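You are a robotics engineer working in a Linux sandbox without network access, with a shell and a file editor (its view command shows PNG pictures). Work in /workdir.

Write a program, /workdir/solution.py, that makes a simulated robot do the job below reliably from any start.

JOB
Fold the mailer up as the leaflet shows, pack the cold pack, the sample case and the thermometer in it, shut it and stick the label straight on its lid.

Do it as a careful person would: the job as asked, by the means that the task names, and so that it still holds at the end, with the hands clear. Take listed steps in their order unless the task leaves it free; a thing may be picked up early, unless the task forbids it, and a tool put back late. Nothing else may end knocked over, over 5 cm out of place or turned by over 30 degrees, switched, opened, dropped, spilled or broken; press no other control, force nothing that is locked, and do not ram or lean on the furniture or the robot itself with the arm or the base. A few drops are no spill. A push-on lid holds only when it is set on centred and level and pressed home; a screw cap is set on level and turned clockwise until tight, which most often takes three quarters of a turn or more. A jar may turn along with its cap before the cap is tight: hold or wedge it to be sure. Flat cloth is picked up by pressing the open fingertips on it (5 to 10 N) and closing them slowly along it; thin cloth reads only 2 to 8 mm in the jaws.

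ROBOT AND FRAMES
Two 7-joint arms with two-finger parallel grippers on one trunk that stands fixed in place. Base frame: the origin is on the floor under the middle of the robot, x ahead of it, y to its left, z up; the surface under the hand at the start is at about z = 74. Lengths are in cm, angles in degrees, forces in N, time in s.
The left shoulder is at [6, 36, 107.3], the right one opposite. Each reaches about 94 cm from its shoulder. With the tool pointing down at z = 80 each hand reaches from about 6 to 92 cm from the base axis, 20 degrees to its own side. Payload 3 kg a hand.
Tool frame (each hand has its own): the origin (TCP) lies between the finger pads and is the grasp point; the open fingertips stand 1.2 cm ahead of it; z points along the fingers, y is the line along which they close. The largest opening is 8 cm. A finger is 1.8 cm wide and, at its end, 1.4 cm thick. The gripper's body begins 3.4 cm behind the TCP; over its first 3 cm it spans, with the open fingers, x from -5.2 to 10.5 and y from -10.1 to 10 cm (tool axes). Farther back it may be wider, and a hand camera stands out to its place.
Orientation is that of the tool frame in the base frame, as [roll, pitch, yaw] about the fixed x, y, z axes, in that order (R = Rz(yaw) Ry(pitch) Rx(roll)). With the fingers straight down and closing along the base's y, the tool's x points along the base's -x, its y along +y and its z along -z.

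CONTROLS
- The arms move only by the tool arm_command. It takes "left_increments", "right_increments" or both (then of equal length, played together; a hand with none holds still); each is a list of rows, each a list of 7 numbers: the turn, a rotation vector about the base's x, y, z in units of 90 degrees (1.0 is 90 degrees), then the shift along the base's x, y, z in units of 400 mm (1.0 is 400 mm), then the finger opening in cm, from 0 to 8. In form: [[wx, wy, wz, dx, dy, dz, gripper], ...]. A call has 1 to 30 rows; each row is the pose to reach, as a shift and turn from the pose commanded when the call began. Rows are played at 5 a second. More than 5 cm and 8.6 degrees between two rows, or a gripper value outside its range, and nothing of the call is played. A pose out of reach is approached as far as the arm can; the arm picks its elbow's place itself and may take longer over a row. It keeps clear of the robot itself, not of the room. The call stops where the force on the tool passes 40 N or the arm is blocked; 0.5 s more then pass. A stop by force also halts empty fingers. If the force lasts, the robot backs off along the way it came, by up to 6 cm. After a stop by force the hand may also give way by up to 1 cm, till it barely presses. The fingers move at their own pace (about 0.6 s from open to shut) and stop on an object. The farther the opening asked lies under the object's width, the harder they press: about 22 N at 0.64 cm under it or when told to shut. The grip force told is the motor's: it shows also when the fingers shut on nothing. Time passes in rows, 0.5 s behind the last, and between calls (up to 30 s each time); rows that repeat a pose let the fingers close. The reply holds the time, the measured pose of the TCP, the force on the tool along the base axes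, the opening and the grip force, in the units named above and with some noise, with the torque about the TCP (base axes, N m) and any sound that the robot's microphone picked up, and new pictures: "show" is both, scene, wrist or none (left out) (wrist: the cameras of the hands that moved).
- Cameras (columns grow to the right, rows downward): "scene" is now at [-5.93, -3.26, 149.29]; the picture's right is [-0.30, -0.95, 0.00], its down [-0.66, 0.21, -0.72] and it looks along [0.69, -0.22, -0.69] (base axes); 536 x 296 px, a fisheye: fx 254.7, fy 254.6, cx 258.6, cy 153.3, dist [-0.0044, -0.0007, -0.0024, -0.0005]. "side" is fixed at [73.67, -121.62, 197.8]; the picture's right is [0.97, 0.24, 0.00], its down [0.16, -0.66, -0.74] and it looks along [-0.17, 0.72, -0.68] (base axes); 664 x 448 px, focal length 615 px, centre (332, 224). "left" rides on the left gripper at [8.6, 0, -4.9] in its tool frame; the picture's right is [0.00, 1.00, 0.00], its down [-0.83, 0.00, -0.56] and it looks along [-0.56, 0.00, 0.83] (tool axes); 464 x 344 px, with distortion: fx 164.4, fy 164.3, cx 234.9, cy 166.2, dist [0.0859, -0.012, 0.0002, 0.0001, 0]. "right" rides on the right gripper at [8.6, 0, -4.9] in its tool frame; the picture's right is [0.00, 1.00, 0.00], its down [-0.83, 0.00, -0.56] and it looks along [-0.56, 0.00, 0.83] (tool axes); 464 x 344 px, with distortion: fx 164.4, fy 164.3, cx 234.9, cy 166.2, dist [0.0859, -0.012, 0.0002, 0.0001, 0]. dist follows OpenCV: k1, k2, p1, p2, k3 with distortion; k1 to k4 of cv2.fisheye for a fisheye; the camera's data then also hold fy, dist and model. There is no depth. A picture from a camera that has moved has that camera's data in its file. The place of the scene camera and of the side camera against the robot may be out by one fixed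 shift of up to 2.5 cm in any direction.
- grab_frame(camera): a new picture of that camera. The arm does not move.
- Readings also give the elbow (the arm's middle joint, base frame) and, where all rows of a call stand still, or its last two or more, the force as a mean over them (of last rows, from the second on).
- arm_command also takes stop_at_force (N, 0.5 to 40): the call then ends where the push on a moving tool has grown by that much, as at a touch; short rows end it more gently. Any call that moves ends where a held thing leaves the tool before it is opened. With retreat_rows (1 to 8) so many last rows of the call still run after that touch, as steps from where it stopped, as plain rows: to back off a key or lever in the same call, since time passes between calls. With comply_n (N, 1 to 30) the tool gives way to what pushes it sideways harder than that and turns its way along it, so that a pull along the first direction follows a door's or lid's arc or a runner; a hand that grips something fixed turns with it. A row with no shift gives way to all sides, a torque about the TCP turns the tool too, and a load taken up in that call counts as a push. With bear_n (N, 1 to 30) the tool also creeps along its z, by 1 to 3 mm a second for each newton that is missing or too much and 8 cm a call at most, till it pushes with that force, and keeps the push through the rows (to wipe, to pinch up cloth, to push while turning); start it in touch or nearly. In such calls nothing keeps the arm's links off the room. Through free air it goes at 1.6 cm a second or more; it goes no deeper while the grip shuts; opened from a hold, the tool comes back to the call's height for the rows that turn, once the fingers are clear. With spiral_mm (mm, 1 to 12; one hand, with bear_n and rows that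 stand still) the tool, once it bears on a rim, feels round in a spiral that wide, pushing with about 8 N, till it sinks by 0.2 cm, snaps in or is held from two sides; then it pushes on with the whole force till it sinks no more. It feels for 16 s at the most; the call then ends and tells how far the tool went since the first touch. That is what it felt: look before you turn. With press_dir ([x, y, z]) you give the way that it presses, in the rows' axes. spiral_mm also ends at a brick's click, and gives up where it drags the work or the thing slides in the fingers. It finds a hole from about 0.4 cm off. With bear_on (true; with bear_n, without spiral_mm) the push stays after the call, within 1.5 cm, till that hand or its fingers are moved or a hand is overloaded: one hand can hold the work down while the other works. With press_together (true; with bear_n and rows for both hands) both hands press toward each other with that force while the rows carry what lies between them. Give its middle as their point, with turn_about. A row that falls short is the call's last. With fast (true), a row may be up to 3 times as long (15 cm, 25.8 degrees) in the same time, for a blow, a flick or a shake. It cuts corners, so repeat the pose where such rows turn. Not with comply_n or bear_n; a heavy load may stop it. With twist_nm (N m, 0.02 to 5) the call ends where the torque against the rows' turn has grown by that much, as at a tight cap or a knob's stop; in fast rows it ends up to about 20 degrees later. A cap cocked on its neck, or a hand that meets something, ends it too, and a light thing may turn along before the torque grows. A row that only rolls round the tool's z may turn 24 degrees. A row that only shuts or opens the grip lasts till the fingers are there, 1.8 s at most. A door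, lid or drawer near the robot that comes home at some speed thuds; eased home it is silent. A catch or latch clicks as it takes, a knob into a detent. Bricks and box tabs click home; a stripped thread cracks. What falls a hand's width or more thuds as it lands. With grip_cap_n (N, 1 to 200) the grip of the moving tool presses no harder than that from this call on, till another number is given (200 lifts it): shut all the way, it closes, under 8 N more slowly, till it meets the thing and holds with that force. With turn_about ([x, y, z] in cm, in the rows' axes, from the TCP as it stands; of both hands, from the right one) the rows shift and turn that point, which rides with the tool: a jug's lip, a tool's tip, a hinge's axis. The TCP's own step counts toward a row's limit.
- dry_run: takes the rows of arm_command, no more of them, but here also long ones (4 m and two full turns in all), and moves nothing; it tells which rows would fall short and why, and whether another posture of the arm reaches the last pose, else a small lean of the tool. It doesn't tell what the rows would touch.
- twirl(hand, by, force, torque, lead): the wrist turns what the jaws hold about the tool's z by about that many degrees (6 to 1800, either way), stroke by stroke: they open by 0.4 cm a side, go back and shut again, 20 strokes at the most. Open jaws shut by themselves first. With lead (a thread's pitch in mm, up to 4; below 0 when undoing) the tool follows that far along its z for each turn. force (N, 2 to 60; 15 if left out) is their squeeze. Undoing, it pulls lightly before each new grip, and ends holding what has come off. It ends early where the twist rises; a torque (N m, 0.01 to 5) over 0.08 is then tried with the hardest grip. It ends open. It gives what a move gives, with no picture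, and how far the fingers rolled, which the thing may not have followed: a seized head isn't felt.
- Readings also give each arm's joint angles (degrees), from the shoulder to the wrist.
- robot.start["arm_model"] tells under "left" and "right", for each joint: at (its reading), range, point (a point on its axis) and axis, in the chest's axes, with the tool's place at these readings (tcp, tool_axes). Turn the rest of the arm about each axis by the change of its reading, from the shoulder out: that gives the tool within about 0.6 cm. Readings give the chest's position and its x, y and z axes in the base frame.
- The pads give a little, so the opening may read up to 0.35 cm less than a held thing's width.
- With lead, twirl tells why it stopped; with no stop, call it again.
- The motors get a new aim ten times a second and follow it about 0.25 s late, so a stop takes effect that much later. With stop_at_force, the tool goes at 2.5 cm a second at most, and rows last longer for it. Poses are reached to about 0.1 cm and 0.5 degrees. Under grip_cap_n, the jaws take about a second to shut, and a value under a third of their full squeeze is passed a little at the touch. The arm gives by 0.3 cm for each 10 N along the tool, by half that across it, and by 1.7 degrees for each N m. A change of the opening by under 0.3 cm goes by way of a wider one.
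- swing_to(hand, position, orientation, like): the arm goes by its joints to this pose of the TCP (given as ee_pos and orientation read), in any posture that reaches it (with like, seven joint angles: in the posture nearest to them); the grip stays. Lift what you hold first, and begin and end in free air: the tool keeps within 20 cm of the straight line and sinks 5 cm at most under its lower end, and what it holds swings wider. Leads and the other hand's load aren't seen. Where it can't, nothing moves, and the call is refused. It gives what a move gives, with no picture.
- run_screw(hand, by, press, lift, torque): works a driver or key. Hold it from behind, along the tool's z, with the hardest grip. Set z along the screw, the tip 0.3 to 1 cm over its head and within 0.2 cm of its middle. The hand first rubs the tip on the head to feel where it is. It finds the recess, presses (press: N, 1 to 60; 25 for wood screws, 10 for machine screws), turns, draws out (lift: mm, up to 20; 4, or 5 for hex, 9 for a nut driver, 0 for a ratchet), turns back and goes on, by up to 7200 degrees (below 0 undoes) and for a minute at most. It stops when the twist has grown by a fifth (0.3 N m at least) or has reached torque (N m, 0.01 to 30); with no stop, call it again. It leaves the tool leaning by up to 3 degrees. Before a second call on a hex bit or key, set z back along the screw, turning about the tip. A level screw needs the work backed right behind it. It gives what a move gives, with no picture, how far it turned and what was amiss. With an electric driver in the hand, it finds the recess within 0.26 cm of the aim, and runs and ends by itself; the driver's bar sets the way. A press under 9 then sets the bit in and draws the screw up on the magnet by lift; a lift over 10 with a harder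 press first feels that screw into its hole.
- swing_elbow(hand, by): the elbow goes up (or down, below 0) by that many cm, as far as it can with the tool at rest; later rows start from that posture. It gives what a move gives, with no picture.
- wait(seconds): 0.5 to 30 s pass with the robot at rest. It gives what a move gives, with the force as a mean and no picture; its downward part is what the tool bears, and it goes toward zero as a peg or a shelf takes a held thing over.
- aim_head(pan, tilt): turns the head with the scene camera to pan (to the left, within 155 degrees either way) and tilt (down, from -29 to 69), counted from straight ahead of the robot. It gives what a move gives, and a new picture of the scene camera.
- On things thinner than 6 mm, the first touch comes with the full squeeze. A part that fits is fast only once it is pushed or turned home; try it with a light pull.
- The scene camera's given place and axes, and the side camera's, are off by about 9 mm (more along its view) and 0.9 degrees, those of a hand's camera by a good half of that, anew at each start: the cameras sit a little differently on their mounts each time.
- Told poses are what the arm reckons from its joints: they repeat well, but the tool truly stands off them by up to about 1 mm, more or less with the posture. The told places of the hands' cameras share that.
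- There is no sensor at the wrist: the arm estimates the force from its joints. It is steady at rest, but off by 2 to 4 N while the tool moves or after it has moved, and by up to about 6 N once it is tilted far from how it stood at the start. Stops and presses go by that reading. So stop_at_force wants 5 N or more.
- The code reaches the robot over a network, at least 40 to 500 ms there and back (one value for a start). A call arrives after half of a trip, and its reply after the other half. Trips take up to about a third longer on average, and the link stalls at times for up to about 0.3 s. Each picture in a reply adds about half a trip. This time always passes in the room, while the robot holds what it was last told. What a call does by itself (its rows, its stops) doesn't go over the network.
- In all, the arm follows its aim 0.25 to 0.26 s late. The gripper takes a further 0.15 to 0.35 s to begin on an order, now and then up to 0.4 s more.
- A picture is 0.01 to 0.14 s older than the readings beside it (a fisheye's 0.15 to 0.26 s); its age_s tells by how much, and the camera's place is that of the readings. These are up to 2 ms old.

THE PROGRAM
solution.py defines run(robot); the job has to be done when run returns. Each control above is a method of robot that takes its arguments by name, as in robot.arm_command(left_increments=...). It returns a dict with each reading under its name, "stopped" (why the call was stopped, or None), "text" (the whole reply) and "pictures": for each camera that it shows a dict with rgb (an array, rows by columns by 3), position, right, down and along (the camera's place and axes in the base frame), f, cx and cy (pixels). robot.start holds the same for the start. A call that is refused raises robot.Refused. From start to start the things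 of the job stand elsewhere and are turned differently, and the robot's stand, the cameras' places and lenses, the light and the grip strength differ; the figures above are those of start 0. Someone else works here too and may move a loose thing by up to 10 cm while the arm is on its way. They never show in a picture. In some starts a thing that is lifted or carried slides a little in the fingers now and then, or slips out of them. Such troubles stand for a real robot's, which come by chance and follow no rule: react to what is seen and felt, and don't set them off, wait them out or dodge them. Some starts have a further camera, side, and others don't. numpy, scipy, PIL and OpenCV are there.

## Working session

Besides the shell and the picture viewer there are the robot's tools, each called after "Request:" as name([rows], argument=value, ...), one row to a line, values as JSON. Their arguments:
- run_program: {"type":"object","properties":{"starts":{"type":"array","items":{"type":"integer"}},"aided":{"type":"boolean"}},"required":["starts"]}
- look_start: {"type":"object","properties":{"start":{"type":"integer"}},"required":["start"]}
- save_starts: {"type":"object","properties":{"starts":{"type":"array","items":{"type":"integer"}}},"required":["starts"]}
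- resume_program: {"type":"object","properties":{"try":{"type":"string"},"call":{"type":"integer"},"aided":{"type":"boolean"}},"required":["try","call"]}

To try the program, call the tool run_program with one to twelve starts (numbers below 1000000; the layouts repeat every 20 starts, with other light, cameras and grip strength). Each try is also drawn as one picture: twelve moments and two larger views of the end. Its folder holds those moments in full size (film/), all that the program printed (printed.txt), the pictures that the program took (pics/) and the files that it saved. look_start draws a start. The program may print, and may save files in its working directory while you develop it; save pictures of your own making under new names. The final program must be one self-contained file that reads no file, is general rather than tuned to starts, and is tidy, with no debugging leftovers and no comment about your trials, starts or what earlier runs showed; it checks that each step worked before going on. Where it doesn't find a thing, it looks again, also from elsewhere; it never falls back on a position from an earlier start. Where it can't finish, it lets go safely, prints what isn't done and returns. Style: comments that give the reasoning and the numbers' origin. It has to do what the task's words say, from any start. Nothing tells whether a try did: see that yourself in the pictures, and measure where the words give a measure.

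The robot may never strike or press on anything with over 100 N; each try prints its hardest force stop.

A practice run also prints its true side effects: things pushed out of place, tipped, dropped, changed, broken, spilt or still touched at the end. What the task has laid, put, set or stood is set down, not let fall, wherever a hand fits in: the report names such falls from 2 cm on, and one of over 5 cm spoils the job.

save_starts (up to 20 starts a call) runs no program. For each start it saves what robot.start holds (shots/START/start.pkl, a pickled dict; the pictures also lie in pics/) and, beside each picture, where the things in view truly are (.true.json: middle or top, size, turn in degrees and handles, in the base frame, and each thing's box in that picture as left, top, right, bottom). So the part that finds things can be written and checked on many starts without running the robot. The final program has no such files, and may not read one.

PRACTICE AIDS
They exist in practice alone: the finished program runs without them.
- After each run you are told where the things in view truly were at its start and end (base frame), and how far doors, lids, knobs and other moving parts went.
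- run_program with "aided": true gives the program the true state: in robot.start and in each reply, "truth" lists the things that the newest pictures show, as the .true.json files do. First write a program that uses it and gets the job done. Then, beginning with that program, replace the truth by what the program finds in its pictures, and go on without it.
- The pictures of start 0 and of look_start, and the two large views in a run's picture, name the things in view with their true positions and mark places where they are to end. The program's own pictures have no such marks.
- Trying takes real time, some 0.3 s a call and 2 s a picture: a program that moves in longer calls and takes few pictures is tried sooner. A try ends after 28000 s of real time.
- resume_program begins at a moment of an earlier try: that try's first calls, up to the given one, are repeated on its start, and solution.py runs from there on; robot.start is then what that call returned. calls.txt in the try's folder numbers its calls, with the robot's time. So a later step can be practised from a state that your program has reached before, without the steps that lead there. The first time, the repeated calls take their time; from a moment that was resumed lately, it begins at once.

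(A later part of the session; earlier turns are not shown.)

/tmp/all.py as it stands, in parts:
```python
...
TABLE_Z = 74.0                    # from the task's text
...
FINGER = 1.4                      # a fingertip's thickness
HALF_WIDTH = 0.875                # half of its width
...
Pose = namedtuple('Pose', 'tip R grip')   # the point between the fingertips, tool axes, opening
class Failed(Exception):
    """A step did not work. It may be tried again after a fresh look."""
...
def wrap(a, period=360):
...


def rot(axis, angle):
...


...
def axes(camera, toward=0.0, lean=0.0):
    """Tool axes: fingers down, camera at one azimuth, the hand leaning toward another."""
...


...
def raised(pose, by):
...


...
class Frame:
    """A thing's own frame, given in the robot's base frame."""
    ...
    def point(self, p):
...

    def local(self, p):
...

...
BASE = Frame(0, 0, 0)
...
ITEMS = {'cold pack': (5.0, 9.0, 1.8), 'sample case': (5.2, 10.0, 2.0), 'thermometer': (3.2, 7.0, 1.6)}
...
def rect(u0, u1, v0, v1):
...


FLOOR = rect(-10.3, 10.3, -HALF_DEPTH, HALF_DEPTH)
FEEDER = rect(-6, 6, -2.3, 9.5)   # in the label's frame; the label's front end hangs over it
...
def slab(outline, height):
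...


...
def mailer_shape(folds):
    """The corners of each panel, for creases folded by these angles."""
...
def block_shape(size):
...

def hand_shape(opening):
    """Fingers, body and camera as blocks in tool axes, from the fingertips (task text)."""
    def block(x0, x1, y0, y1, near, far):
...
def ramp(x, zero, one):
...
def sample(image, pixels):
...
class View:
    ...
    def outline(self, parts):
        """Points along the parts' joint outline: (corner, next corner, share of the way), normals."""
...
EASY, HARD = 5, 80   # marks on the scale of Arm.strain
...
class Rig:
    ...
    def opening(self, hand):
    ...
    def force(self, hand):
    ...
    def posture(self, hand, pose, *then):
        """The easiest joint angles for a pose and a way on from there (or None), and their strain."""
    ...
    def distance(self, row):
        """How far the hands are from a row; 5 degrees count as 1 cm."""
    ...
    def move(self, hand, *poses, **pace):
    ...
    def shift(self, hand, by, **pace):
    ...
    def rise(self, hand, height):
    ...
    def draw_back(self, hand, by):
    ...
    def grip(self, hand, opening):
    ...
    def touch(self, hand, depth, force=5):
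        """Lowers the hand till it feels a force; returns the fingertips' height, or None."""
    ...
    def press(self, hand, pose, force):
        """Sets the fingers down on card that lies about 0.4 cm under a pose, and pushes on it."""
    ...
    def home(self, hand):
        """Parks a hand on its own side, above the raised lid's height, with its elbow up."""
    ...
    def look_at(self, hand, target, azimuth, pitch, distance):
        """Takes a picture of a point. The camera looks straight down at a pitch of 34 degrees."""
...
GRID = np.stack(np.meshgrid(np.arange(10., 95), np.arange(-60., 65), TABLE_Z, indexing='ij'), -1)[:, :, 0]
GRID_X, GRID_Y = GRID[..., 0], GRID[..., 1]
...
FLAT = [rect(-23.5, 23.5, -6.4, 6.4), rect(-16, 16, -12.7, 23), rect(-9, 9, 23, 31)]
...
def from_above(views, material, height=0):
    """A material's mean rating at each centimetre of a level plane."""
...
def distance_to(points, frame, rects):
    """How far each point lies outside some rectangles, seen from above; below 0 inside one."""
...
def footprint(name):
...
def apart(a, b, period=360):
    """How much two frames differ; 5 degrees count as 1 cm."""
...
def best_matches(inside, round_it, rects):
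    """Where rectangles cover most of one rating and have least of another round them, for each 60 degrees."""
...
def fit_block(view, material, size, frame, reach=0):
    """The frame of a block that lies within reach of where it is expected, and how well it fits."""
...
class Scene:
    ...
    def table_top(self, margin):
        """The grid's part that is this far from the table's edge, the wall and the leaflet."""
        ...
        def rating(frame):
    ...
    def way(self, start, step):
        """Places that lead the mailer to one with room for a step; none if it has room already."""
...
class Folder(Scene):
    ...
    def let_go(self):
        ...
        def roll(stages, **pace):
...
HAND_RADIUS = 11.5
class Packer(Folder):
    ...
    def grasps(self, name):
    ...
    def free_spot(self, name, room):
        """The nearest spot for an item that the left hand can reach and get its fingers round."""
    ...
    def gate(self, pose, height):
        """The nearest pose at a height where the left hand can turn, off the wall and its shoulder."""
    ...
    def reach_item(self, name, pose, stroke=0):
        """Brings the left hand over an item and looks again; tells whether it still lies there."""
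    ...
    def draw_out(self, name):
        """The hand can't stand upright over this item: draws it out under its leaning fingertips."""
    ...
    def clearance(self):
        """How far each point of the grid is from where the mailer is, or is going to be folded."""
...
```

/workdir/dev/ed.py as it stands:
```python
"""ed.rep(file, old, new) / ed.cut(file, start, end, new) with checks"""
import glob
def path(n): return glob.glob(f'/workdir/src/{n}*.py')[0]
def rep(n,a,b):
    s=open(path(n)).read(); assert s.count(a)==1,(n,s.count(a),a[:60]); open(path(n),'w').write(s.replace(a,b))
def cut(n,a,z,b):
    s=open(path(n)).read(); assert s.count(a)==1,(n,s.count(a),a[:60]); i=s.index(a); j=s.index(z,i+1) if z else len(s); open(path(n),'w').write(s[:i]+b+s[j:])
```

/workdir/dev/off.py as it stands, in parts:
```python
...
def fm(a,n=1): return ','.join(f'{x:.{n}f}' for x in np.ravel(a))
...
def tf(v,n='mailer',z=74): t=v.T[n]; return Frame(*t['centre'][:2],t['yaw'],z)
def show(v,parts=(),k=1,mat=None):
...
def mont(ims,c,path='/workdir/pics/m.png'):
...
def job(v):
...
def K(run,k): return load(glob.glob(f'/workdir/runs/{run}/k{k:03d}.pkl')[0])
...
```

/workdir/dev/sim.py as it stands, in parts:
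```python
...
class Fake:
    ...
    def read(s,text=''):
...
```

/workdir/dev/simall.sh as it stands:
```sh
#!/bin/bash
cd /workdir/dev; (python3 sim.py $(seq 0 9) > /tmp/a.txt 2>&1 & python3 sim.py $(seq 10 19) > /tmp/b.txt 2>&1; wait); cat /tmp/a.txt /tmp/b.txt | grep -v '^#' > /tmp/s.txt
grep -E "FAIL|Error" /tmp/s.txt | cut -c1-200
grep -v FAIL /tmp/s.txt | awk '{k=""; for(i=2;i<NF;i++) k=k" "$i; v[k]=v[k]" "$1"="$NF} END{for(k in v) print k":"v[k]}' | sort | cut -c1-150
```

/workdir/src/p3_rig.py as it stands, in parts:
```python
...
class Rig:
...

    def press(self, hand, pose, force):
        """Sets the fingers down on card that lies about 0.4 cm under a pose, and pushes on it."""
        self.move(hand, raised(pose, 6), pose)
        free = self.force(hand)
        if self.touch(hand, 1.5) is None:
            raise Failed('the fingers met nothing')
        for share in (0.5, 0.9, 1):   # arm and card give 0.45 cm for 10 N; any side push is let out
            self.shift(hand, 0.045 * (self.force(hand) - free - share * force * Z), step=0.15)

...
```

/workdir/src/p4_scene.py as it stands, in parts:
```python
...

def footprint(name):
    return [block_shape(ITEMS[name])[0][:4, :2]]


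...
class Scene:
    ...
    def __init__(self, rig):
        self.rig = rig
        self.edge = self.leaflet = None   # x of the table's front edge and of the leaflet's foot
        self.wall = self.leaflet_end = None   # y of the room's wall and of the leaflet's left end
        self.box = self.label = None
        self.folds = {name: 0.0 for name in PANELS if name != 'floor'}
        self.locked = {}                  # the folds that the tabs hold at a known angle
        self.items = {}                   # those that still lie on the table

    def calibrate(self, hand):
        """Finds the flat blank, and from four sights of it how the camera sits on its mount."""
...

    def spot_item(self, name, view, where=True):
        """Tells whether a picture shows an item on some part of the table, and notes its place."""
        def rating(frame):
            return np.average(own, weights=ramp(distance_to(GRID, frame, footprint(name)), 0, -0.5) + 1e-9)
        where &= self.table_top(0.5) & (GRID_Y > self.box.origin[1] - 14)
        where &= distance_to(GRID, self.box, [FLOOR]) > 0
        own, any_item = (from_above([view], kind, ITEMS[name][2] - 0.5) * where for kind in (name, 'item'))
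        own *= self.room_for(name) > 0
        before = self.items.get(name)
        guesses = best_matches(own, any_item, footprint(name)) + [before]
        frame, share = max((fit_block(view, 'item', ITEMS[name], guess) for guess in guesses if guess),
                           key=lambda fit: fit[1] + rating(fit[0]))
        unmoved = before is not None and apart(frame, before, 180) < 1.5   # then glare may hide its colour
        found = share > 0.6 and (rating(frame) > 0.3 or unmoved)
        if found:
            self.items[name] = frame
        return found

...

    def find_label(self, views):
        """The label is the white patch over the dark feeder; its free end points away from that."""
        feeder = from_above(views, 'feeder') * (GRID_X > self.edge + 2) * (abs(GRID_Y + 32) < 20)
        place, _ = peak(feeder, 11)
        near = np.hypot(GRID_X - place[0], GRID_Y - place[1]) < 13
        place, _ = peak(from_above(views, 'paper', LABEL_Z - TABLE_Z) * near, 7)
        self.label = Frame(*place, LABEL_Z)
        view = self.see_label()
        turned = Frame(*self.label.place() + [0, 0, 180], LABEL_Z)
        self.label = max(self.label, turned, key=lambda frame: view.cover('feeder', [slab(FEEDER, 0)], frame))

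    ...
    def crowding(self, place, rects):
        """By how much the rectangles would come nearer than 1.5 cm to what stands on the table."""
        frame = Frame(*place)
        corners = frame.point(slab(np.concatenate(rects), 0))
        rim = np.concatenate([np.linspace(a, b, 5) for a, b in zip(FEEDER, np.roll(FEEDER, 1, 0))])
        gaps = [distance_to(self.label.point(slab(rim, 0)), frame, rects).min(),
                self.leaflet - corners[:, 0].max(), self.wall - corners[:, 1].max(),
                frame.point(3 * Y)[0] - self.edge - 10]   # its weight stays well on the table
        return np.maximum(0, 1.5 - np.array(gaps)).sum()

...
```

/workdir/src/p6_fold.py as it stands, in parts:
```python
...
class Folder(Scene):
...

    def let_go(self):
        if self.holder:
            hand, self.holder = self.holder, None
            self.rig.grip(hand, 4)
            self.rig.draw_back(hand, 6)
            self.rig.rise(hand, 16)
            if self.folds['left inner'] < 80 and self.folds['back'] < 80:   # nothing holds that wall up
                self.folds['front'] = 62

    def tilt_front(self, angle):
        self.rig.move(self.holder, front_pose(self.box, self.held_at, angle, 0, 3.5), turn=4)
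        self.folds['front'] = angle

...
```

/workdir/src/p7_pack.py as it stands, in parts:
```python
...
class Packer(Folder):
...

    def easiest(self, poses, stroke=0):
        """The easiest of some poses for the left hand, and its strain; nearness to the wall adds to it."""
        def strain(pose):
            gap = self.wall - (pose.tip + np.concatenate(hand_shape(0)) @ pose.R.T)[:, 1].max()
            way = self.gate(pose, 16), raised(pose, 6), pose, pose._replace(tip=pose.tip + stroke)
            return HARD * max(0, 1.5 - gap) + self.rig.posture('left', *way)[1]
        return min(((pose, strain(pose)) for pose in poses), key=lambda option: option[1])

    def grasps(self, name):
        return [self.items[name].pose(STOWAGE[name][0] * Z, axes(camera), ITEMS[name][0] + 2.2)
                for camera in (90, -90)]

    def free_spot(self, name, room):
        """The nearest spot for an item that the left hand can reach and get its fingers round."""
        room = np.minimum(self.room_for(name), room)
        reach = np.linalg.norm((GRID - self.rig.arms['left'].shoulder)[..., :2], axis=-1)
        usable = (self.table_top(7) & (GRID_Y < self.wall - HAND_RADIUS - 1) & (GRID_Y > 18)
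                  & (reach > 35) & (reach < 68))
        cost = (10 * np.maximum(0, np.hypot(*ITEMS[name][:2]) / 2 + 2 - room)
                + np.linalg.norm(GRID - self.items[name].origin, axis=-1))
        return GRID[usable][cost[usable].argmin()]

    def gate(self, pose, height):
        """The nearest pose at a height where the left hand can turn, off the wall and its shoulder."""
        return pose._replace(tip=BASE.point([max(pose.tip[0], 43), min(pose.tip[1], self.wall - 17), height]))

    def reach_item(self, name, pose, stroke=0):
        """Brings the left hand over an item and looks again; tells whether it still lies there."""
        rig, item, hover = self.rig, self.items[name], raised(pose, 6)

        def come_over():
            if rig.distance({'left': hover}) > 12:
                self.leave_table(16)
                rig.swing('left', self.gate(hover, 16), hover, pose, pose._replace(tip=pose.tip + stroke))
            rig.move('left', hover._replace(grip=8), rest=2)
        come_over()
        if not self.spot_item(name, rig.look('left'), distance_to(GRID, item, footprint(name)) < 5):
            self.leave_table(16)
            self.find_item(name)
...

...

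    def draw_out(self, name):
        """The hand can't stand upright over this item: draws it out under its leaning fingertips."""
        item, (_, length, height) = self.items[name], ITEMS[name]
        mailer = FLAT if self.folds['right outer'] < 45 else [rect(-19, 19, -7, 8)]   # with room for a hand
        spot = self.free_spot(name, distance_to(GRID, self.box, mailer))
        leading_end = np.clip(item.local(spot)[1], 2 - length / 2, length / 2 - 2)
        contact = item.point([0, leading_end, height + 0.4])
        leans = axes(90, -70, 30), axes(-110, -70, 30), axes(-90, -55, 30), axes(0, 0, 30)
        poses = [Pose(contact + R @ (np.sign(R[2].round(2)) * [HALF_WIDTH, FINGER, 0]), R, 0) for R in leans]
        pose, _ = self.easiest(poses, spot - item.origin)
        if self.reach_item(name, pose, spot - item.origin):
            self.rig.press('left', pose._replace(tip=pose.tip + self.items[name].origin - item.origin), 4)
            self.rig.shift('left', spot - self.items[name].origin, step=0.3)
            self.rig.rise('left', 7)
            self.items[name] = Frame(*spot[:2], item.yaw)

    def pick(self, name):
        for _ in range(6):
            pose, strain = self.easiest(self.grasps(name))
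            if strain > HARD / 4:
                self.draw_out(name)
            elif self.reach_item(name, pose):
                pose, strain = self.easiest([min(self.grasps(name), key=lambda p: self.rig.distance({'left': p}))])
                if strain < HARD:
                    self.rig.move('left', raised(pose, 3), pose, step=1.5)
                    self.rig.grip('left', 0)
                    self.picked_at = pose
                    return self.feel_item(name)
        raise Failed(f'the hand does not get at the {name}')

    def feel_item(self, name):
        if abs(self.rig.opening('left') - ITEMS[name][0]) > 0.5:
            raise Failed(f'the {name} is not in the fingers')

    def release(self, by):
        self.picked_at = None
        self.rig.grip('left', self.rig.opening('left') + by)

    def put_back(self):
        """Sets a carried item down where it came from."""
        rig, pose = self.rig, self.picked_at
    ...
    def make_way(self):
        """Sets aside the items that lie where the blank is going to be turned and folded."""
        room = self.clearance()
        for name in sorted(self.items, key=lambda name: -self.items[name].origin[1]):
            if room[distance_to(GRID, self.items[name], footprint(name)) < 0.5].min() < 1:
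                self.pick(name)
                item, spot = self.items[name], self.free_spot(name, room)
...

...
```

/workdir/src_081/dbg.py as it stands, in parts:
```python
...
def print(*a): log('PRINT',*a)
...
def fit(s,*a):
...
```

```bash
cd /workdir; cut -c1-220 runs/086_start60/log.txt | grep -v '^ *box' | tail -60; echo ------; cut -c1-220 runs/086_start73/log.txt | head -60
```

```text
  k79 item 0.00 61,28,80 err -0.5,-1.3,-37.0
  k79 item 0.89 61,30,-59 err -0.1,0.7,4.2
  k80 item 0.37 62,30,-56 err 0.4,0.9,6.6
  k80 item 0.39 62,29,-46 err 0.3,0.0,17.1
  k80 item 0.48 63,30,109 err 1.7,0.7,-7.9
  k80 item 0.43 61,30,-57 err -0.1,0.6,5.9
  k81 item 0.41 62,29,-73 err 0.5,-0.1,-10.3
  k81 item 0.36 62,29,-40 err 0.5,-0.0,22.9
  k81 item 0.37 62,29,105 err 0.5,-0.0,-12.4
  k81 item 0.48 62,30,-57 err 0.2,0.5,6.1
  k82 item 0.50 61,30,-57 err -0.1,0.2,6.1
  k82 item 0.40 59,4,6 err -2.7,-25.3,69.0
  k82 item 0.29 58,3,25 err -3.4,-26.5,88.4
  k82 item 0.50 61,30,-57 err -0.1,0.2,6.4
  k83 item 0.82 61,30,-58 err -0.3,0.6,4.7
  k83 item 0.80 61,30,-53 err -0.4,0.7,10.3
  k83 item 0.00 62,28,80 err 0.5,-1.3,-37.0
  k83 item 0.82 61,30,-58 err -0.2,0.7,5.2
FAIL Failed('the thermometer is not in the fingers') pack:1691 pick:1621 feel_item:1626
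  truth BW=86 FW=87 LBE=90 LFE=90 LIW=93 LOW=90 LWT=86 RBE=90 RFE=90 RIW=90 ROW=90 RWT=89 [50.9, -2.4, 74.1] -84.0
PRINT Could not pack the thermometer: the thermometer is not in the fingers.
== 13 pack the thermometer call 594 t=1015
  k84r 0.97 51,-2,-84 err -0.0,-0.0,-0.5
  k85 item 0.44 62,30,-75 err 0.5,-0.1,-20.8
  k85 item 0.32 62,30,-38 err 0.7,-0.2,15.7
  k85 item 0.44 62,30,103 err 0.5,-0.1,-23.2
  k85 item 0.48 61,30,-58 err 0.2,0.5,-4.2
  k86 item 0.50 61,30,-58 err -0.2,0.2,-3.9
  k86 item 0.50 58,4,-3 err -2.9,-26.4,50.8
  k86 item 0.50 57,4,17 err -3.9,-26.0,70.8
  k86 item 0.50 61,30,-58 err -0.2,0.2,-3.9
  k87 item 0.00 58,28,-90 err -3.2,-2.0,-36.0
  k87 item 0.00 59,28,-30 err -2.2,-2.0,24.0
  k87 item 0.00 58,29,70 err -3.2,-1.0,-56.0
  k87 item 0.00 61,30,-58 err 0.0,-0.1,-4.3
  k88 item 0.52 62,30,-58 err 0.3,-0.5,-4.3
  k88 item 0.57 59,2,1 err -2.4,-27.8,54.9
  k88 item 0.57 59,2,6 err -2.2,-28.0,59.6
  k88 item 0.52 62,30,-58 err 0.3,-0.5,-4.2
  k89 item 0.75 62,30,-58 err 0.6,0.0,-3.5
  k89 item 0.71 62,30,-53 err 0.4,-0.1,0.6
  k89 item 0.81 62,30,119 err 0.9,0.3,-6.7
  k89 item 0.81 62,30,-57 err 0.7,0.1,-3.3
  k90 item 0.36 63,31,-74 err 1.6,0.6,-19.6
  k90 item 0.45 63,31,-45 err 1.4,0.8,9.2
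  k90 item 0.35 63,31,105 err 1.6,0.6,-20.9
  k90 item 0.37 62,30,-48 err 0.4,-0.2,6.2
  k91 item 0.50 62,30,-48 err 0.7,-0.3,6.0
  k91 item 0.46 62,30,-42 err 0.6,-0.3,12.5
  k91 item 0.48 62,30,104 err 0.4,-0.0,-22.2
  k91 item 0.52 62,30,-72 err 0.3,0.0,-18.3
  k92 item 0.50 61,30,-58 err -0.3,0.1,-4.1
  k92 item 0.61 58,4,1 err -2.9,-25.9,55.0
  k92 item 0.50 57,4,16 err -3.8,-25.9,69.8
  k92 item 0.50 61,30,-58 err -0.2,0.2,-3.9
   TEXT 616 pick:1615 reach_item:1581 stopped in row 2 (left hand): the force on the tool passed its limit at 40 N (the readings are from after the stop); the commanded pose is now the measured one
FAIL Failed('the arm stopped: stopped in row 2 (left hand): the force on the tool passed its limit at 40 N (the readings are from after the stop); the commanded pose is now the measured one') pack:1691 pick:1615 reach_it
  truth BW=86 FW=87 LBE=90 LFE=90 LIW=93 LOW=90 LWT=86 L=3 RBE=90 RFE=90 RIW=90 ROW=90 RWT=89 [49.2, -6.2, 74.1] -92.0
PRINT Could not pack the thermometer: the arm stopped: stopped in row 2 (left hand): the force on the tool passed its limit at 40 N (the readings are from after the stop); the commanded pose is now the measured one.
PRINT Not done: pack the thermometer, fold the right wing, fold the tuck, fold the left wing, shut the lid, lay the label on, press the label on, take the hands away.
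------
== 0 find the things call 0 t=0
  k9 item 1.00 42,36,-8 err -0.1,-0.1,0.3
  k9 item 1.00 42,35,-6 err -0.1,-0.2,1.6
  k9 item 1.00 42,35,-4 err -0.1,-0.1,3.6
  k9 item 0.88 30,25,-22 err -0.1,-0.2,-2.6
  k9 item 0.88 30,25,-21 err -0.1,-0.2,-2.0
  k9 item 0.47 28,24,44 err -2.1,-1.2,62.7
  k9 item 0.81 52,40,-123 err -0.2,0.4,9.9
  k9 item 0.92 52,39,45 err -0.2,0.0,-2.3
  k9 item 1.00 52,39,47 err -0.1,-0.1,-0.5
  k10 paper 0.96 48,-39,-97 err 0.2,-0.1,0.1
  table 25.5 75.5 53.5 23.0 label 47.8,-39.3,-96.9 mount -0.2,0.3,0.3,-0.0,-0.0,0.2 0.2,-0.2,0.1,0.1,-0.6,0.1
== 1 make room for the blank call 32 t=47
  k11 item 0.52 34,27,-106 err 3.2,2.0,-86.6
  k11 item 0.74 30,25,-21 err 0.1,-0.0,-1.8
  k11 item 0.58 29,28,71 err -1.2,3.0,-89.6
  k11 item 0.73 30,25,-19 err -0.2,0.1,0.2
  k12 item 0.93 57,33,-56 err -0.2,-0.1,-0.1
  k12 item 0.45 57,33,-22 err 0.1,0.5,34.5
  k12 item 0.37 57,32,83 err 0.0,-1.0,-41.5
  k12 item 0.31 60,30,-27 err 2.9,-2.7,29.3
  k13 item 1.00 57,33,-55 err -0.0,-0.1,0.7
  k13 item 0.52 57,33,-35 err -0.1,0.2,20.9
  k13 item 0.40 58,31,94 err 0.7,-1.7,-30.0
  k13 item 1.00 57,33,-55 err -0.0,-0.1,0.7
== 2 fold the front wall call 64 t=119
  k14l 0.98 46,5,238 err -0.1,-0.3,0.1
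  k15l 0.98 46,5,238 err -0.1,-0.3,0.2
  k16l 0.98 46,5,238 err 0.0,-0.3,0.4 F=35/35
== 3 fold the back wall call 148 t=225
  k17l 0.99 46,5,238 err 0.0,-0.3,0.3
  k18l 0.99 46,5,238 err 0.0,-0.3,0.3
  k19l 1.00 43,-3,-90 err -0.1,-0.2,0.3 F=82/81
  k20l 0.96 43,-3,-90 err -0.1,-0.1,0.3 B=55/54
== 4 fold the left ears call 206 t=330
  k21l 0.34 48,-3,-90 err 6.4,-0.3,3.0 F=62/55
  k22l 0.28 48,-3,-90 err 6.4,-0.3,3.0
  k23l 0.66 48,-3,-90 err 6.4,-0.3,3.0
FAIL Failed('the mailer is not clearly in sight') fold_left_ears:1484 hold_for:1252 take_front:1206 approach:1177 watch:1161
  truth BW=54 FW=55 [41.6, -2.7, 79.4] -93.0
PRINT Could not fold the left ears: the mailer is not clearly in sight.
== 4 fold the left ears call 227 t=357
  k24l 0.34 48,-3,-90 err 6.4,-0.3,3.0
  k25l 0.28 48,-3,-90 err 6.4,-0.3,3.0
  k26l 0.65 48,-3,-90 err 6.4,-0.3,3.0
FAIL Failed('the mailer is not clearly in sight') fold_left_ears:1484 hold_for:1252 take_front:1206 approach:1177 watch:1161
  truth BW=54 FW=55 [41.6, -2.7, 79.4] -93.0
PRINT Could not fold the left ears: the mailer is not clearly in sight.
== 4 fold the left ears call 244 t=379
  k27l 0.35 48,-3,-90 err 6.4,-0.3,3.0
  k28l 0.27 48,-3,-90 err 6.4,-0.3,3.0
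  k29l 0.65 48,-3,-90 err 6.4,-0.3,3.0
FAIL Failed('the mailer is not clearly in sight') fold_left_ears:1484 hold_for:1252 take_front:1206 approach:1177 watch:1161
  truth BW=54 FW=55 [41.6, -2.7, 79.4] -93.0
PRINT Could not fold the left ears: the mailer is not clearly in sight.
== 4 fold the left ears call 261 t=402
  k30l 0.35 48,-3,-90 err 6.4,-0.3,3.0
  k31l 0.28 48,-3,-90 err 6.4,-0.3,3.0
  k32l 0.65 48,-3,-90 err 6.4,-0.3,3.0
FAIL Failed('the mailer is not clearly in sight') fold_left_ears:1484 hold_for:1252 take_front:1206 approach:1177 watch:1161
```

```bash
cd /workdir/dev; cat > v.py <<'E'
exec(open('/workdir/dev/off.py').read())
v=K('086_start73',11); j=job(v)
room=j.clearance()
for n,f in j.items.items(): print(n,fm(f.place()), room[distance_to(GRID,f,footprint(n))<0.5].min(), distance_to(GRID,j.box,FLAT)[distance_to(GRID,f,footprint(n))<0.5].min())
print(j.box.place())
place=j.box.place()
for step in ('back wall', 'left flap', 'right ears', 'left roll'):
    w=j.way(place,step); print(step,[fm(p,0) for p in w]); place=(w or [place])[-1]
mont([show(K('086_start73',9)),show(v),show(K('086_start73',12)),show(K('086_start73',14))],2)
E
python3 v.py; cat sim.py | head -120; cat sa.sh
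```

```text
cold pack 42.0,35.4,-6.4 1.7099929123261113 1.7099929123261113
sample case 30.2,25.0,-21.0 -1.270337037750151 -1.270337037750151
thermometer 52.4,39.2,46.5 8.161903778630679 8.161903778630679
[ 43.82273786   5.64641284 275.71337268]
back wall ['43,3,-86', '43,-0,-88', '43,-3,-90']
left flap ['46,-3,-90', '48,-3,-90']
right ears ['48,-1,-90', '48,1,-90']
left roll []
"""sim.py layouts...: whole job on a kinematic stand-in, reports elbow / limit / arm-arm trouble"""
from off import *
from lay import truth
import traceback
EDGE=[29,22,36,21,22,22,37,22,22,34,24,22,21,29,32,28,21,32,24,33]
def segd(a,b):
    A=np.concatenate([np.linspace(p,q,8) for p,q in zip(a,a[1:])]); B=np.concatenate([np.linspace(p,q,8) for p,q in zip(b,b[1:])])
    return np.linalg.norm(A[:,None]-B,axis=-1).min()
class Fake:
    class Refused(Exception): pass
    def __init__(s):
        s.q={h:np.array(AM[h]['at'],float) for h in HANDS}; s.g={h:8 for h in HANDS}; s.notes={}; s.n=0; s.shifts={}
        s.A={h:Arm(h,{'arm_model':AM,'chest position':[0,0,107.3]}) for h in HANDS}; s.k=Dummy(); s.k.forward=lambda h,q:s.A[h].forward(q)
        s.start={**s.read(),'arm_model':AM}
    def read(s,text=''):
        r={'chest position':[0,0,107.3],'text':text,'stopped':None}; s.n+=1
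        for h in HANDS:
            t,R,P,_=s.k.forward(h,s.q[h]); r.update({h+'_ee_pos':t-TIP*R[:,2],h+'_orientation':Rotation.from_matrix(R).as_euler('xyz',degrees=True),h+'_opening':max(s.g[h],.3),h+'_joint angles':s.q[h].copy(),h+'_contact_force':[0,0,0],h+'_elbow':P[3]})
        return r
    def where(s):
        fr=[f for f in traceback.extract_stack() if f.filename=='/tmp/all.py' and any(f.name in vars(c) for c in(Scene,Folder,Packer,Labeller))]
        return ' '.join(f'{f.name}:{f.lineno}' for f in ([fr[0],fr[-1]] if len(fr)>1 else fr))
    def note(s,kind,val):
        k=(s.where(),kind); s.notes[k]=max(s.notes.get(k,-99),val)
    def check(s,h):
        q=s.q[h]; L={g:s.k.forward(g,s.q[g]) for g in HANDS}; P=L[h][2]; lo,hi=np.transpose(AM[h]['range']); m=np.minimum(q-lo,hi-q)
        if abs(P[3,1])>(41 if h=='left' else 43): s.note(h[0]+' ELBOW',abs(P[3,1]))
        if h=='left' and s.A[h].line(q)[3:,1].max()>46: s.note('wrist',s.A[h].line(q)[3:,1].max())
        if np.hypot(P[3,0]+6,P[3,1])<18: s.note(h[0]+' neck',-np.hypot(P[3,0]+6,P[3,1]))
        if m.min()<4: s.note(f'{h[0]} q{m.argmin()+1}',-m.min())
        l=s.A[h].line(q); d=cdist(l,s.A[OTHER[h]].line(s.q[OTHER[h]])).min()
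        if d<NEAR: s.note('near',-d)
        d=cdist(l[:2],l[4:]).min()
        if d<14.5: s.note(h[0]+' own',-d)
        if abs(q[2])>90 and os.environ.get("TW"): s.note(h[0]+' twist',abs(q[2]))
    def arm_command(s,**k):
        hs=[h for h in HANDS if h+'_increments' in k]; st={h:s.k.forward(h,s.q[h]) for h in hs}
        for i in range(len(k[hs[0]+'_increments'])):
            for h in hs:
                row=np.array(k[h+'_increments'][i]); t0,R0=st[h][:2]; R=Rotation.from_rotvec(row[:3]*90,degrees=True).as_matrix()@R0; t=t0-TIP*R0[:,2]+40*row[3:6]+TIP*R[:,2]; s.g[h]=row[6]
                lo,hi=np.transpose(AM[h]['range']); q=q0=s.q[h]
                for it in range(40):
                    a,b,P,A=s.k.forward(h,q); e=np.r_[t-a,turn_between(b,R)]
                    if abs(e).max()<.02: break
                    d=np.linalg.pinv(A)@e; q=np.clip(q+d/max(1,abs(d).max()/10),lo,hi)
                s.q[h]=q
                if abs(q-q0).max()>.5: s.check(h)
                if abs(q-q0).max()>45: s.note(h[0]+' jump',abs(q-q0).max())
                if abs(e).max()>.5: s.note(h[0]+' REACH',abs(e).max()); return s.read(h+' hand out of reach')
        return s.read()
    def swing_to(s,hand,position,orientation,like):
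        R=Rotation.from_euler('xyz',orientation,degrees=True).as_matrix(); p=Pose(position+TIP*R[:,2],R,0)
        q=s.A[hand].solve(np.array(like),p)
        if q is None or (q<s.A[hand].low).any() or (q>s.A[hand].high).any(): s.note('REFUSED',1); raise s.Refused('no way')
        q0=s.q[hand]; t0=s.k.forward(hand,q0)[0]
        if np.linalg.norm(t0-p.tip)<.1: s.shifts[s.where()]=s.shifts.get(s.where(),0)+np.linalg.norm(q-q0)
        for f in np.linspace(.1,1,10): s.q[hand]=q0+f*(q-q0); s.check(hand)
        return s.read()
NEAR=float(os.environ.get('NEAR',13))
Rig.look=lambda s,h:None
def touch(s,h,d,f=5): s.shift(h,-Z*d/3); return s.aim[h].tip[2]-74
Rig.touch=touch
def force(s,h):
    f=sys._getframe(1)
    if f.f_code.co_name=='stroke' and f.f_locals.get('v',-99)>-12.3: return -10*f.f_locals['box'].R[:,1]
    if f.f_code.co_name=='press' and 'share' in f.f_locals: return f.f_locals['force']*f.f_locals['share']*Z
    return np.zeros(3)
Rig.force=force
def getc(s):
    if sys._getframe(1).f_code.co_name!='play': s._c+=.3
    return s._c
Rig.clicks=property(getc,lambda s,v:setattr(s,'_c',v))
Scene.see_box=lambda *a:True
Scene.spot_item=Packer.feel_item=lambda *a:True
Scene.find_item=lambda s,n:s.rig.look_at('left',BASE.point([46,30,0]),180,30,38)
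_p=Folder.pinch; Folder.pinch=lambda s,h,p,t:_p(s,h,p,.3)
import off; off.fit_block=lambda v,m,size,frame,reach:(frame,1)
def li(s): s.rig.look_at('left',s.box.point([0,0,2]),s.box.yaw-90,22,34); return 1
Packer.look_inside=li; Packer.in_box=lambda s,n:li(s)
def ins(s,hover): s.rig.look_at('left',hover.point(-3*Z),15,0,36); return 0,0,0
Labeller.inspect=ins
def survey(s):
    rig=s.rig
    for h in HANDS: rig.home(h)
    for h in HANDS[::-1]:
        k=SIGN[h]; rig.look_at(h,BASE.point([48,-10*k,0]),180,30,48)
        for t,p in ((-40,10),(90,15),(160,5)): rig.look_at(h,s.box.point(6*Y),180+k*t,p,35)
        rig.home(h)
    rig.look_at('left',BASE.point([46,30,0]),180,30,42); s.see_label()
    for h in HANDS: rig.home(h)
Scene.survey=survey
def make(s):
    T=truth(s); r=Fake(); j=Labeller(Rig(r)); fr=lambda n,z=74:Frame(*T[n]['centre'][:2],T[n]['yaw'],z)
    j.edge=EDGE[s]; j.leaflet=j.edge+float(os.environ.get('LF',48)); j.wall=53.5; j.leaflet_end=24; j.box=fr('mailer'); j.label=fr('label',81.5); j.items={n:fr(n) for n in ITEMS}
    return r,j
if __name__=='__main__':
  for s in map(int,sys.argv[1:]):
    r,j=make(s); t=time.time()
    for name,step,*a in steps(j):
        try: step(*a)
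        except (Failed,r.Refused) as e: print(s,'FAIL',name,e,*[f'{f.name}:{f.lineno}' for f in traceback.extract_tb(e.__traceback__)[1:]]); break
    print(f'# {s} calls {r.n} {time.time()-t:.0f}s')
    for (w,k),v in r.notes.items(): print(s,w,k,f'{abs(v):.1f}')
    for w,v in r.shifts.items():
        if os.environ.get('SH'): print(s,w,'shift',f'{v:.0f}')
#!/bin/bash
cd /workdir/dev; SH=1 ./simall.sh > /tmp/o.txt; grep -v shift: /tmp/o.txt; grep ' shift ' /tmp/s.txt | awk '{t[$1]+=$NF; u[$2]+=$NF/20} END{for(k in t) printf "%s=%d ",k,t[k]; print ""; for(k in u) if(u[k]>15) printf "%s=%d ",k,u[k]}'; date +%T
```

View /workdir/pics/m.png

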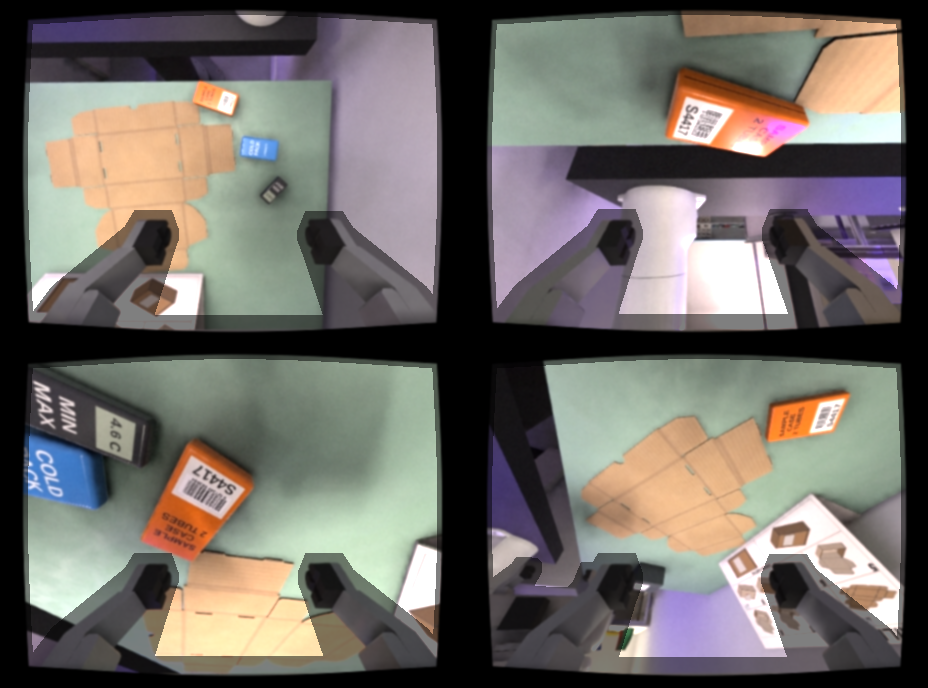

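```bash
cd /workdir; cp -r src src_086; cd dev; cat > e.py <<'E'
from ed import *
# 1. let_go
cut('p6',"    def let_go(self):","    def tilt_front",'''    def let_go(self):
        if self.holder:
            hand, self.holder = self.holder, None
            springs_back = not self.locked and self.folds['back'] < 80   # nothing holds the front wall up
            self.rig.grip(hand, 7 if springs_back else 4)   # a finger that it leant on would lift the mailer
            self.rig.draw_back(hand, 6)
            self.rig.rise(hand, 16)
            if springs_back:
                self.folds['front'] = 62

''')
# 3. fallen items
rep('p4',"""        self.items = {}                   # those that still lie on the table
""","""        self.items = {}                   # those that still lie on the table
        self.fallen = set()               # those that have left the fingers, and may stand on an edge
""")
rep('p4',"""def footprint(name):
    return [block_shape(ITEMS[name])[0][:4, :2]]
""","""def footprint(size):
    return [block_shape(size)[0][:4, :2]]
""")
cut('p4',"    def spot_item(","    def find_label",'''    def fit_item(self, name, size, view, where):
        """An item's likeliest frame, the share of its outline that fits, and its colour's rating."""
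        own, any_item = (from_above([view], kind, size[2] - 0.5) * where for kind in (name, 'item'))
        own *= self.room_for(name) > 0
        for guess in filter(None, best_matches(own, any_item, footprint(size)) + [self.items.get(name)]):
            frame, share = fit_block(view, 'item', size, guess)
            inside = ramp(distance_to(GRID, frame, footprint(size)), 0, -0.5)
            yield frame, share, np.average(own, weights=inside + 1e-9)

    def spot_item(self, name, view, where=True):
        """Tells whether a picture shows an item on some part of the table, and notes its place."""
        where &= self.table_top(0.5) & (GRID_Y > self.box.origin[1] - 14)
        where &= distance_to(GRID, self.box, [FLOOR]) > 0
        sizes = [ITEMS[name]] + [ITEMS[name][::-1]] * (name in self.fallen)
        frame, share, colour = max((fit for size in sizes for fit in self.fit_item(name, size, view, where)),
                                   key=lambda fit: fit[1] + fit[2])
        unmoved = name in self.items and apart(frame, self.items[name], 180) < 1.5   # then glare may hide its colour
        found = share > 0.6 and (colour > 0.3 or unmoved)
        if found:
            self.items[name] = frame
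        return found

    def room_for(self, name, points=GRID):
        """How far each point is from the other items."""
        return np.min([distance_to(points, frame, footprint(ITEMS[other]))
                       for other, frame in self.items.items() if other != name] or [99], 0)

    def find_item(self, name):
        """Looks for an item from one place after another: glare or the fingers may hide it."""
        for x, y in ((46, 30), (60, 38), (44, 16), (64, 22), (46, 0)):
            if self.spot_item(name, self.rig.look_at('left', BASE.point([x, y, 0]), 180, 30, 38)):
                if y < 25:   # going down from here, the hand would meet the raised lid
                    self.rig.home('left')
                return
        raise Failed(f'the {name} is not in sight')

''')
rep('p4','''"""An item's likeliest frame, the share of its outline that fits, and its colour's rating."""''','''"""Likely frames of an item, each with the share of its outline that fits and its colour's rating."""''')
cut('p7',"    def easiest(","    def grasps",'''    def cramped(self, name, pose):
        """By how much the left hand at an item is too near the wall, the mailer or the other items."""
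        blocks = hand_shape(pose.grip)
        corners = pose.tip + np.concatenate(blocks) @ pose.R.T
        card = np.concatenate([rim(panel) for panel in mailer_shape(self.folds)])
        card = (self.box.point(card) - pose.tip) @ pose.R
        to_card = min(np.maximum(block.min(0) - card, card - block.max(0)).max(1).min() for block in blocks[:3])
        to_items = self.room_for(name, corners[corners[:, 2] < TABLE_Z + 1.5]).min(initial=9)
        return max(0, 1.5 - self.wall + corners[:, 1].max(), 1.2 - to_card, 0.3 - 3 * to_items)

    def easiest(self, name, poses, stroke=0):
        """The easiest of some poses for the left hand at an item, and its strain."""
        def strain(pose):
            way = self.gate(pose, 16), raised(pose, 6), pose, pose._replace(tip=pose.tip + stroke)
            return HARD * self.cramped(name, pose) + self.rig.posture('left', *way)[1]
        return min(((pose, strain(pose)) for pose in poses), key=lambda option: option[1])

''')
cut('p7',"    def free_spot(","    def gate",'''    def free_spot(self, name, room):
        """A near spot for an item, with a clear way to it, where the left hand gets its fingers round it."""
        item, (width, length, _) = self.items[name], ITEMS[name]
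        room = np.minimum(self.room_for(name), room).astype(np.float32)
        reach = np.linalg.norm((GRID - self.rig.arms['left'].shoulder)[..., :2], axis=-1)
        spots = GRID[self.table_top(7) & (GRID_Y < self.wall - HAND_RADIUS - 1) & (GRID_Y > 18)
                     & (reach > 35) & (reach < 68)]
        room = sample(room, (np.linspace(item.origin, spots, 12) - GRID[0, 0])[..., 1::-1])   # along each way
        cost = (10 * np.maximum(0, np.hypot(width, length) / 2 + 2 - room[-1])
                + np.linalg.norm(spots - item.origin, axis=1) * (1 + 3 * np.maximum(0, length / 2 - room).mean(0)))
        return spots[cost.argmin()]

''')
rep('p7',"distance_to(GRID, item, footprint(name)) < 5","distance_to(GRID, item, footprint(ITEMS[name])) < 5")
cut('p7',"    def draw_out(","    def release",'''    def draw_out(self, name):
        """The hand can't stand upright over this item: draws it out under its leaning fingertips."""
        item, (width, length, height) = self.items[name], ITEMS[name]
        mailer = [rect(-22, 22, -9, 14)] if self.locked else FLAT   # the box with room for a hand, or the blank
        spot = self.free_spot(name, distance_to(GRID, self.box, mailer))
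        leading_end = np.clip(item.local(spot)[1], 2 - length / 2, length / 2 - 2)
        contact = item.point([0, leading_end, height + 0.4])
        leans = [axes(*azimuths, 30) for azimuths in ((90, -70), (-110, -70), (-90, -55), (0, 0), (-90, 90), (90, 90))]
        poses = [Pose(contact + R @ (np.sign(R[2].round(2)) * [HALF_WIDTH, FINGER, 0]), R, 0) for R in leans]
        pose, _ = self.easiest(name, poses, spot - item.origin)
        if self.reach_item(name, pose, spot - item.origin):
            pose = pose._replace(tip=pose.tip + self.items[name].origin - item.origin)
            self.rig.press('left', pose, 4, (width - height) * (name in self.fallen))
            self.rig.shift('left', spot - self.items[name].origin, step=0.3)
            self.rig.rise('left', 7)
            self.items[name] = Frame(*spot[:2], item.yaw)

    def topple(self, name):
        """An item stands on its edge between the jaws: one finger tips it over, toward the free table."""
        rig, (width, _, height) = self.rig, ITEMS[name]
        tip, R, _ = rig.aim['left']
        side = R[:, 1] * np.sign(R[:2, 1] @ ([self.edge + 25, 30] - tip[:2]))
        pivot = np.r_[tip[:2], TABLE_Z] + height / 2 * side
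        pushed = (width - 0.6) * Z - height * side
        rig.grip('left', 8)
        rig.move('left', *[Pose(pivot + rot(np.cross(Z, side), angle) @ pushed + 4 * side, R, 8)
                           for angle in (0, 15, 30, 45)], step=0.25)
        rig.rise('left', 7)
        self.items[name] = Frame(*(pivot + width / 2 * side)[:2], self.items[name].yaw)

    def pick(self, name):
        rig = self.rig
        for _ in range(6):
            pose, strain = self.easiest(name, self.grasps(name))
            if strain > HARD / 4:
                self.draw_out(name)
            elif self.reach_item(name, pose):
                pose, strain = self.easiest(name, [min(self.grasps(name), key=lambda p: rig.distance({'left': p}))])
                if strain < HARD:
                    rig.move('left', raised(pose, 3), pose, step=1.5)
                    if abs(rig.grip('left', 0) - ITEMS[name][2]) > 0.4:
                        self.picked_at = pose
                        return self.feel_item(name)
                    self.topple(name)
        raise Failed(f'the hand does not get at the {name}')

    def feel_item(self, name):
        if abs(self.rig.opening('left') - ITEMS[name][0]) > 0.5:
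            self.fallen.add(name)
            raise Failed(f'the {name} is not in the fingers')

''')
rep('p7','''        """Sets aside the items that lie where the blank is going to be turned and folded."""
        room = self.clearance()
''','''        """Sets aside the items that the blank would run into as it is turned and folded."""
        room, now = self.clearance(), distance_to(GRID, self.box, FLAT)
''')
rep('p7','''            if room[distance_to(GRID, self.items[name], footprint(name)) < 0.5].min() < 1:
''','''            under = distance_to(GRID, self.items[name], footprint(ITEMS[name])) < 0.5
            if room[under].min() < min(1, now[under].min() - 0.3):
''')
cut('p3',"    def press(","        free = self.force(hand)",'''    def press(self, hand, pose, force, doubt=0):
        """Pushes with the fingertips on what lies about 0.4 cm under a pose, or up to `doubt` higher."""
        self.move(hand, raised(pose, 6), raised(pose, doubt))
''')
rep('p3',"if self.touch(hand, 1.5) is None:","if self.touch(hand, 1.5 + doubt) is None:")
rep('p1','''SLABS = ''','''def rim(corners):
    """Points all round an outline."""
    return np.concatenate(np.linspace(corners, np.roll(corners, 1, 0), 5))


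SLABS = ''')
rep('p4','''        rim = np.concatenate([np.linspace(a, b, 5) for a, b in zip(FEEDER, np.roll(FEEDER, 1, 0))])
''','')
rep('p4',"slab(rim, 0)","slab(rim(FEEDER), 0)")
E
python3 e.py && grep -n "footprint(" ../src/p*.py | cut -c1-150; cat items.py; grep -n -B12 -A6 "met nothing" ../runs/086_start71/log.txt | cut -c1-170 | head -50
```

```text
../src/p4_scene.py:45:def footprint(size):
../src/p4_scene.py:151:        for guess in filter(None, best_matches(own, any_item, footprint(size)) + [self.items.get(name)]):
../src/p4_scene.py:153:            inside = ramp(distance_to(GRID, frame, footprint(size)), 0, -0.5)
../src/p4_scene.py:171:        return np.min([distance_to(points, frame, footprint(ITEMS[other]))
../src/p7_pack.py:67:        if not self.spot_item(name, rig.look('left'), distance_to(GRID, item, footprint(ITEMS[name])) < 5):
../src/p7_pack.py:159:            under = distance_to(GRID, self.items[name], footprint(ITEMS[name])) < 0.5
from off import *
import re
N=bad=miss=0
for f in sorted(glob.glob('/workdir/runs/%s/log.txt'%sys.argv[1])):
    r=f.split('/')[-2]; L=open(f).read(); seen=set()
    for m in re.finditer(r'  k(\d+) item \S+ (\S+?),(\S+?),\S+ err (\S+?),(\S+?),',L):
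        k=int(m[1]); v=K(r,k); j=job(v); p=np.array([float(m[2])-float(m[4]),float(m[3])-float(m[5])])
        n=min((n for n in ITEMS if n in v.T),key=lambda n:np.linalg.norm(v.T[n]['centre'][:2]-p))
        if j.edge is None:
            j.edge,j.leaflet,j.wall,j.leaflet_end=map(float,re.search(r'table (\S+) (\S+) (\S+) (\S+)',L).groups()); j.items={o:tf(v,o) for o in list(ITEMS)[:list(ITEMS).index(n)] if o in v.T}
        near=v.position[2]<100
        ok=j.spot_item(n,v,distance_to(GRID,j.items[n],footprint(n))<5) if near else j.spot_item(n,v); N+=1
        if not ok: miss+=1; print(r,k,n,'near'*int(near),'miss'); continue
        t=tf(v,n); e=[*t.local(j.items[n].origin)[:2],wrap(j.items[n].yaw-t.yaw,180)]
        if max(abs(np.array(e))/[.6,.7,7])>1: bad+=1; print(r,k,n,'near'*int(near),fm(e))
print(N,'miss',miss,'bad',bad)
74-  k47r 0.97 48,-3,-90 err -0.0,-0.1,-0.5
75-  k48r 0.97 48,-3,-90 err -0.1,-0.1,-0.5
76-== 12 pack the sample case call 383 t=686
77-  k50r 0.97 48,-3,-90 err -0.0,-0.1,-0.3
78-  k51 item 0.36 37,38,-63 err 2.3,-1.0,-75.9
79-  k51 item 1.00 35,39,13 err 0.1,-0.1,0.3
80-  k51 item 1.00 35,39,13 err 0.1,-0.1,0.5
81-  k51 item 1.00 35,39,13 err 0.1,-0.1,0.3
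82-  k52 item 0.39 36,39,-27 err 1.2,0.7,-40.0
83-  k52 item 0.52 35,39,-13 err 0.4,0.5,-25.7
84-  k52 item 0.47 38,37,91 err 2.9,-1.4,77.8
85-  k52 item 0.95 35,39,13 err -0.1,0.1,0.1
86:FAIL Failed('the fingers met nothing') pack:1691 pick:1614 draw_out:1605 press:707
87-  truth BW=86 FW=87 LBE=90 LFE=90 LIW=93 LOW=90 LWT=86 RBE=90 RFE=90 RIW=88 ROW=90 RWT=91 [47.7, -3.2, 74.1] -90.0
88:PRINT Could not pack the sample case: the fingers met nothing.
89-== 12 pack the sample case call 403 t=722
90-  k53r 0.96 48,-3,-90 err 0.0,-0.1,-0.3
91-  k54 item 0.40 30,32,-68 err -2.6,1.6,-81.6
92-  k54 item 0.35 32,34,8 err -0.8,4.2,-5.6
93-  k54 item 0.58 33,30,15 err 0.1,-0.1,0.8
94-  k54 item 0.00 35,39,13 err 1.8,8.7,-0.9
```

```bash
cd /workdir/dev; sed -i 's/footprint(n))/footprint(ITEMS[n]))/' items.py; cat > v.py <<'E'
exec(open('/workdir/dev/off.py').read())
n='thermometer'
for k in range(65,93):
    v=K('086_start60',k)
    if v.hand!='left' or n not in v.T: continue
    j=job(v); j.fallen={n}; near=v.position[2]<100
    if n not in j.items and near: continue
    ok=j.spot_item(n,v,distance_to(GRID,j.items[n],footprint(ITEMS[n]))<5) if near else j.spot_item(n,v)
    t=tf(v,n)
    print(k,near,ok,ok and fm([*t.local(j.items[n].origin)[:2],wrap(j.items[n].yaw-t.yaw,180)]),v.T[n]['centre'],v.T[n].get('size'))
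E
python3 v.py; ./sa.sh 2>&1 | cut -c1-200 | tail -40
```

```text
65 False True -0.3,0.2,36.3 [61.4, 29.6, 75.6] [3.2, 7.0, 1.6]
66 False True -0.2,-0.1,35.7 [61.4, 29.6, 75.6] [3.2, 7.0, 1.6]
67 False False False [61.4, 29.6, 75.6] [3.2, 7.0, 1.6]
68 False True -26.7,3.7,-86.0 [61.4, 29.6, 75.6] [3.2, 7.0, 1.6]
69 False True -0.2,-0.1,34.9 [61.4, 29.6, 75.6] [3.2, 7.0, 1.6]
70 True True -0.0,-0.1,36.6 [61.4, 29.6, 75.6] [3.2, 7.0, 1.6]
71 False True -0.2,0.2,33.0 [61.4, 29.6, 75.6] [3.2, 7.0, 1.6]
72 False True -0.1,-0.2,35.9 [61.4, 29.6, 75.6] [3.2, 7.0, 1.6]
73 False False False [61.4, 29.6, 75.6] [3.2, 7.0, 1.6]
74 False True -0.1,0.1,35.8 [61.4, 29.6, 75.6] [3.2, 7.0, 1.6]
75 False True -0.1,-0.3,34.7 [61.4, 29.6, 75.6] [3.2, 7.0, 1.6]
77 False True 0.0,-0.0,4.9 [61.5, 29.3, 75.6] [3.2, 7.0, 1.6]
78 False True 20.5,-14.3,72.7 [61.5, 29.3, 75.6] [3.2, 7.0, 1.6]
79 False True -0.0,0.2,7.0 [61.5, 29.3, 75.6] [3.2, 7.0, 1.6]
80 True True 0.0,0.1,5.2 [61.5, 29.3, 75.6] [3.2, 7.0, 1.6]
81 False True 0.0,0.2,5.9 [61.5, 29.3, 75.6] [3.2, 7.0, 1.6]
82 False True 0.2,0.1,6.9 [61.5, 29.3, 75.6] [3.2, 7.0, 1.6]
83 False True -0.7,0.0,4.7 [61.5, 29.3, 75.6] [3.2, 7.0, 1.6]
85 False True -0.1,0.3,-4.7 [61.2, 30.0, 75.6] [3.2, 7.0, 1.6]
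86 False True -0.2,-0.0,-3.5 [61.2, 30.0, 75.6] [3.2, 7.0, 1.6]
87 False False False [61.2, 30.0, 75.6] [3.2, 7.0, 1.6]
88 False True -0.1,0.2,-3.4 [61.2, 30.0, 75.6] [3.2, 7.0, 1.6]
89 False True -0.2,0.4,-6.0 [61.2, 30.0, 75.6] [3.2, 7.0, 1.6]
90 True True -0.1,-0.1,-4.2 [61.2, 30.0, 75.6] [3.2, 7.0, 1.6]
91 False True -0.1,0.0,-4.5 [61.2, 30.0, 75.6] [3.2, 7.0, 1.6]
92 False True -18.7,17.4,63.6 [61.2, 30.0, 75.6] [3.2, 7.0, 1.6]
 lift_front_wall:1336 near: 3=12.1
 lift_front_wall:1337 near: 1=12.3 2=12.9 3=11.5 4=12.4 6=12.8 7=12.9 8=12.8 9=13.0 12=12.8 13=12.9 14=11.6 15=12.7 16=12.9 17=12.2 19=11.8
 lift_front_wall:1340 near: 3=12.5
 lock_side:1533 tilt_front:1247 l q6: 8=3.9
 lock_side:1534 roll_flap:1436 near: 7=13.0 15=13.0
 pack:1732 draw_out:1629 l own: 7=11.1
 pack:1732 draw_out:1629 l q4: 7=2.5
 pack:1732 draw_out:1629 l q7: 7=3.0
0=673 1=472 2=705 3=787 4=279 5=433 6=574 7=1166 8=670 9=752 10=479 11=1082 12=550 13=541 14=576 15=500 16=613 17=348 18=744 19=463 
fold_back_wall:1364=90 fold_left_ears:1497=40 fold_back_wall:1365=19 press_label:1928=21 fold_right_ears:1519=159 fold_tuck:1785=30 shut_lid:1813=18 lift_front_wall:1337=22 pack:1732=83 lock_side:1534
```

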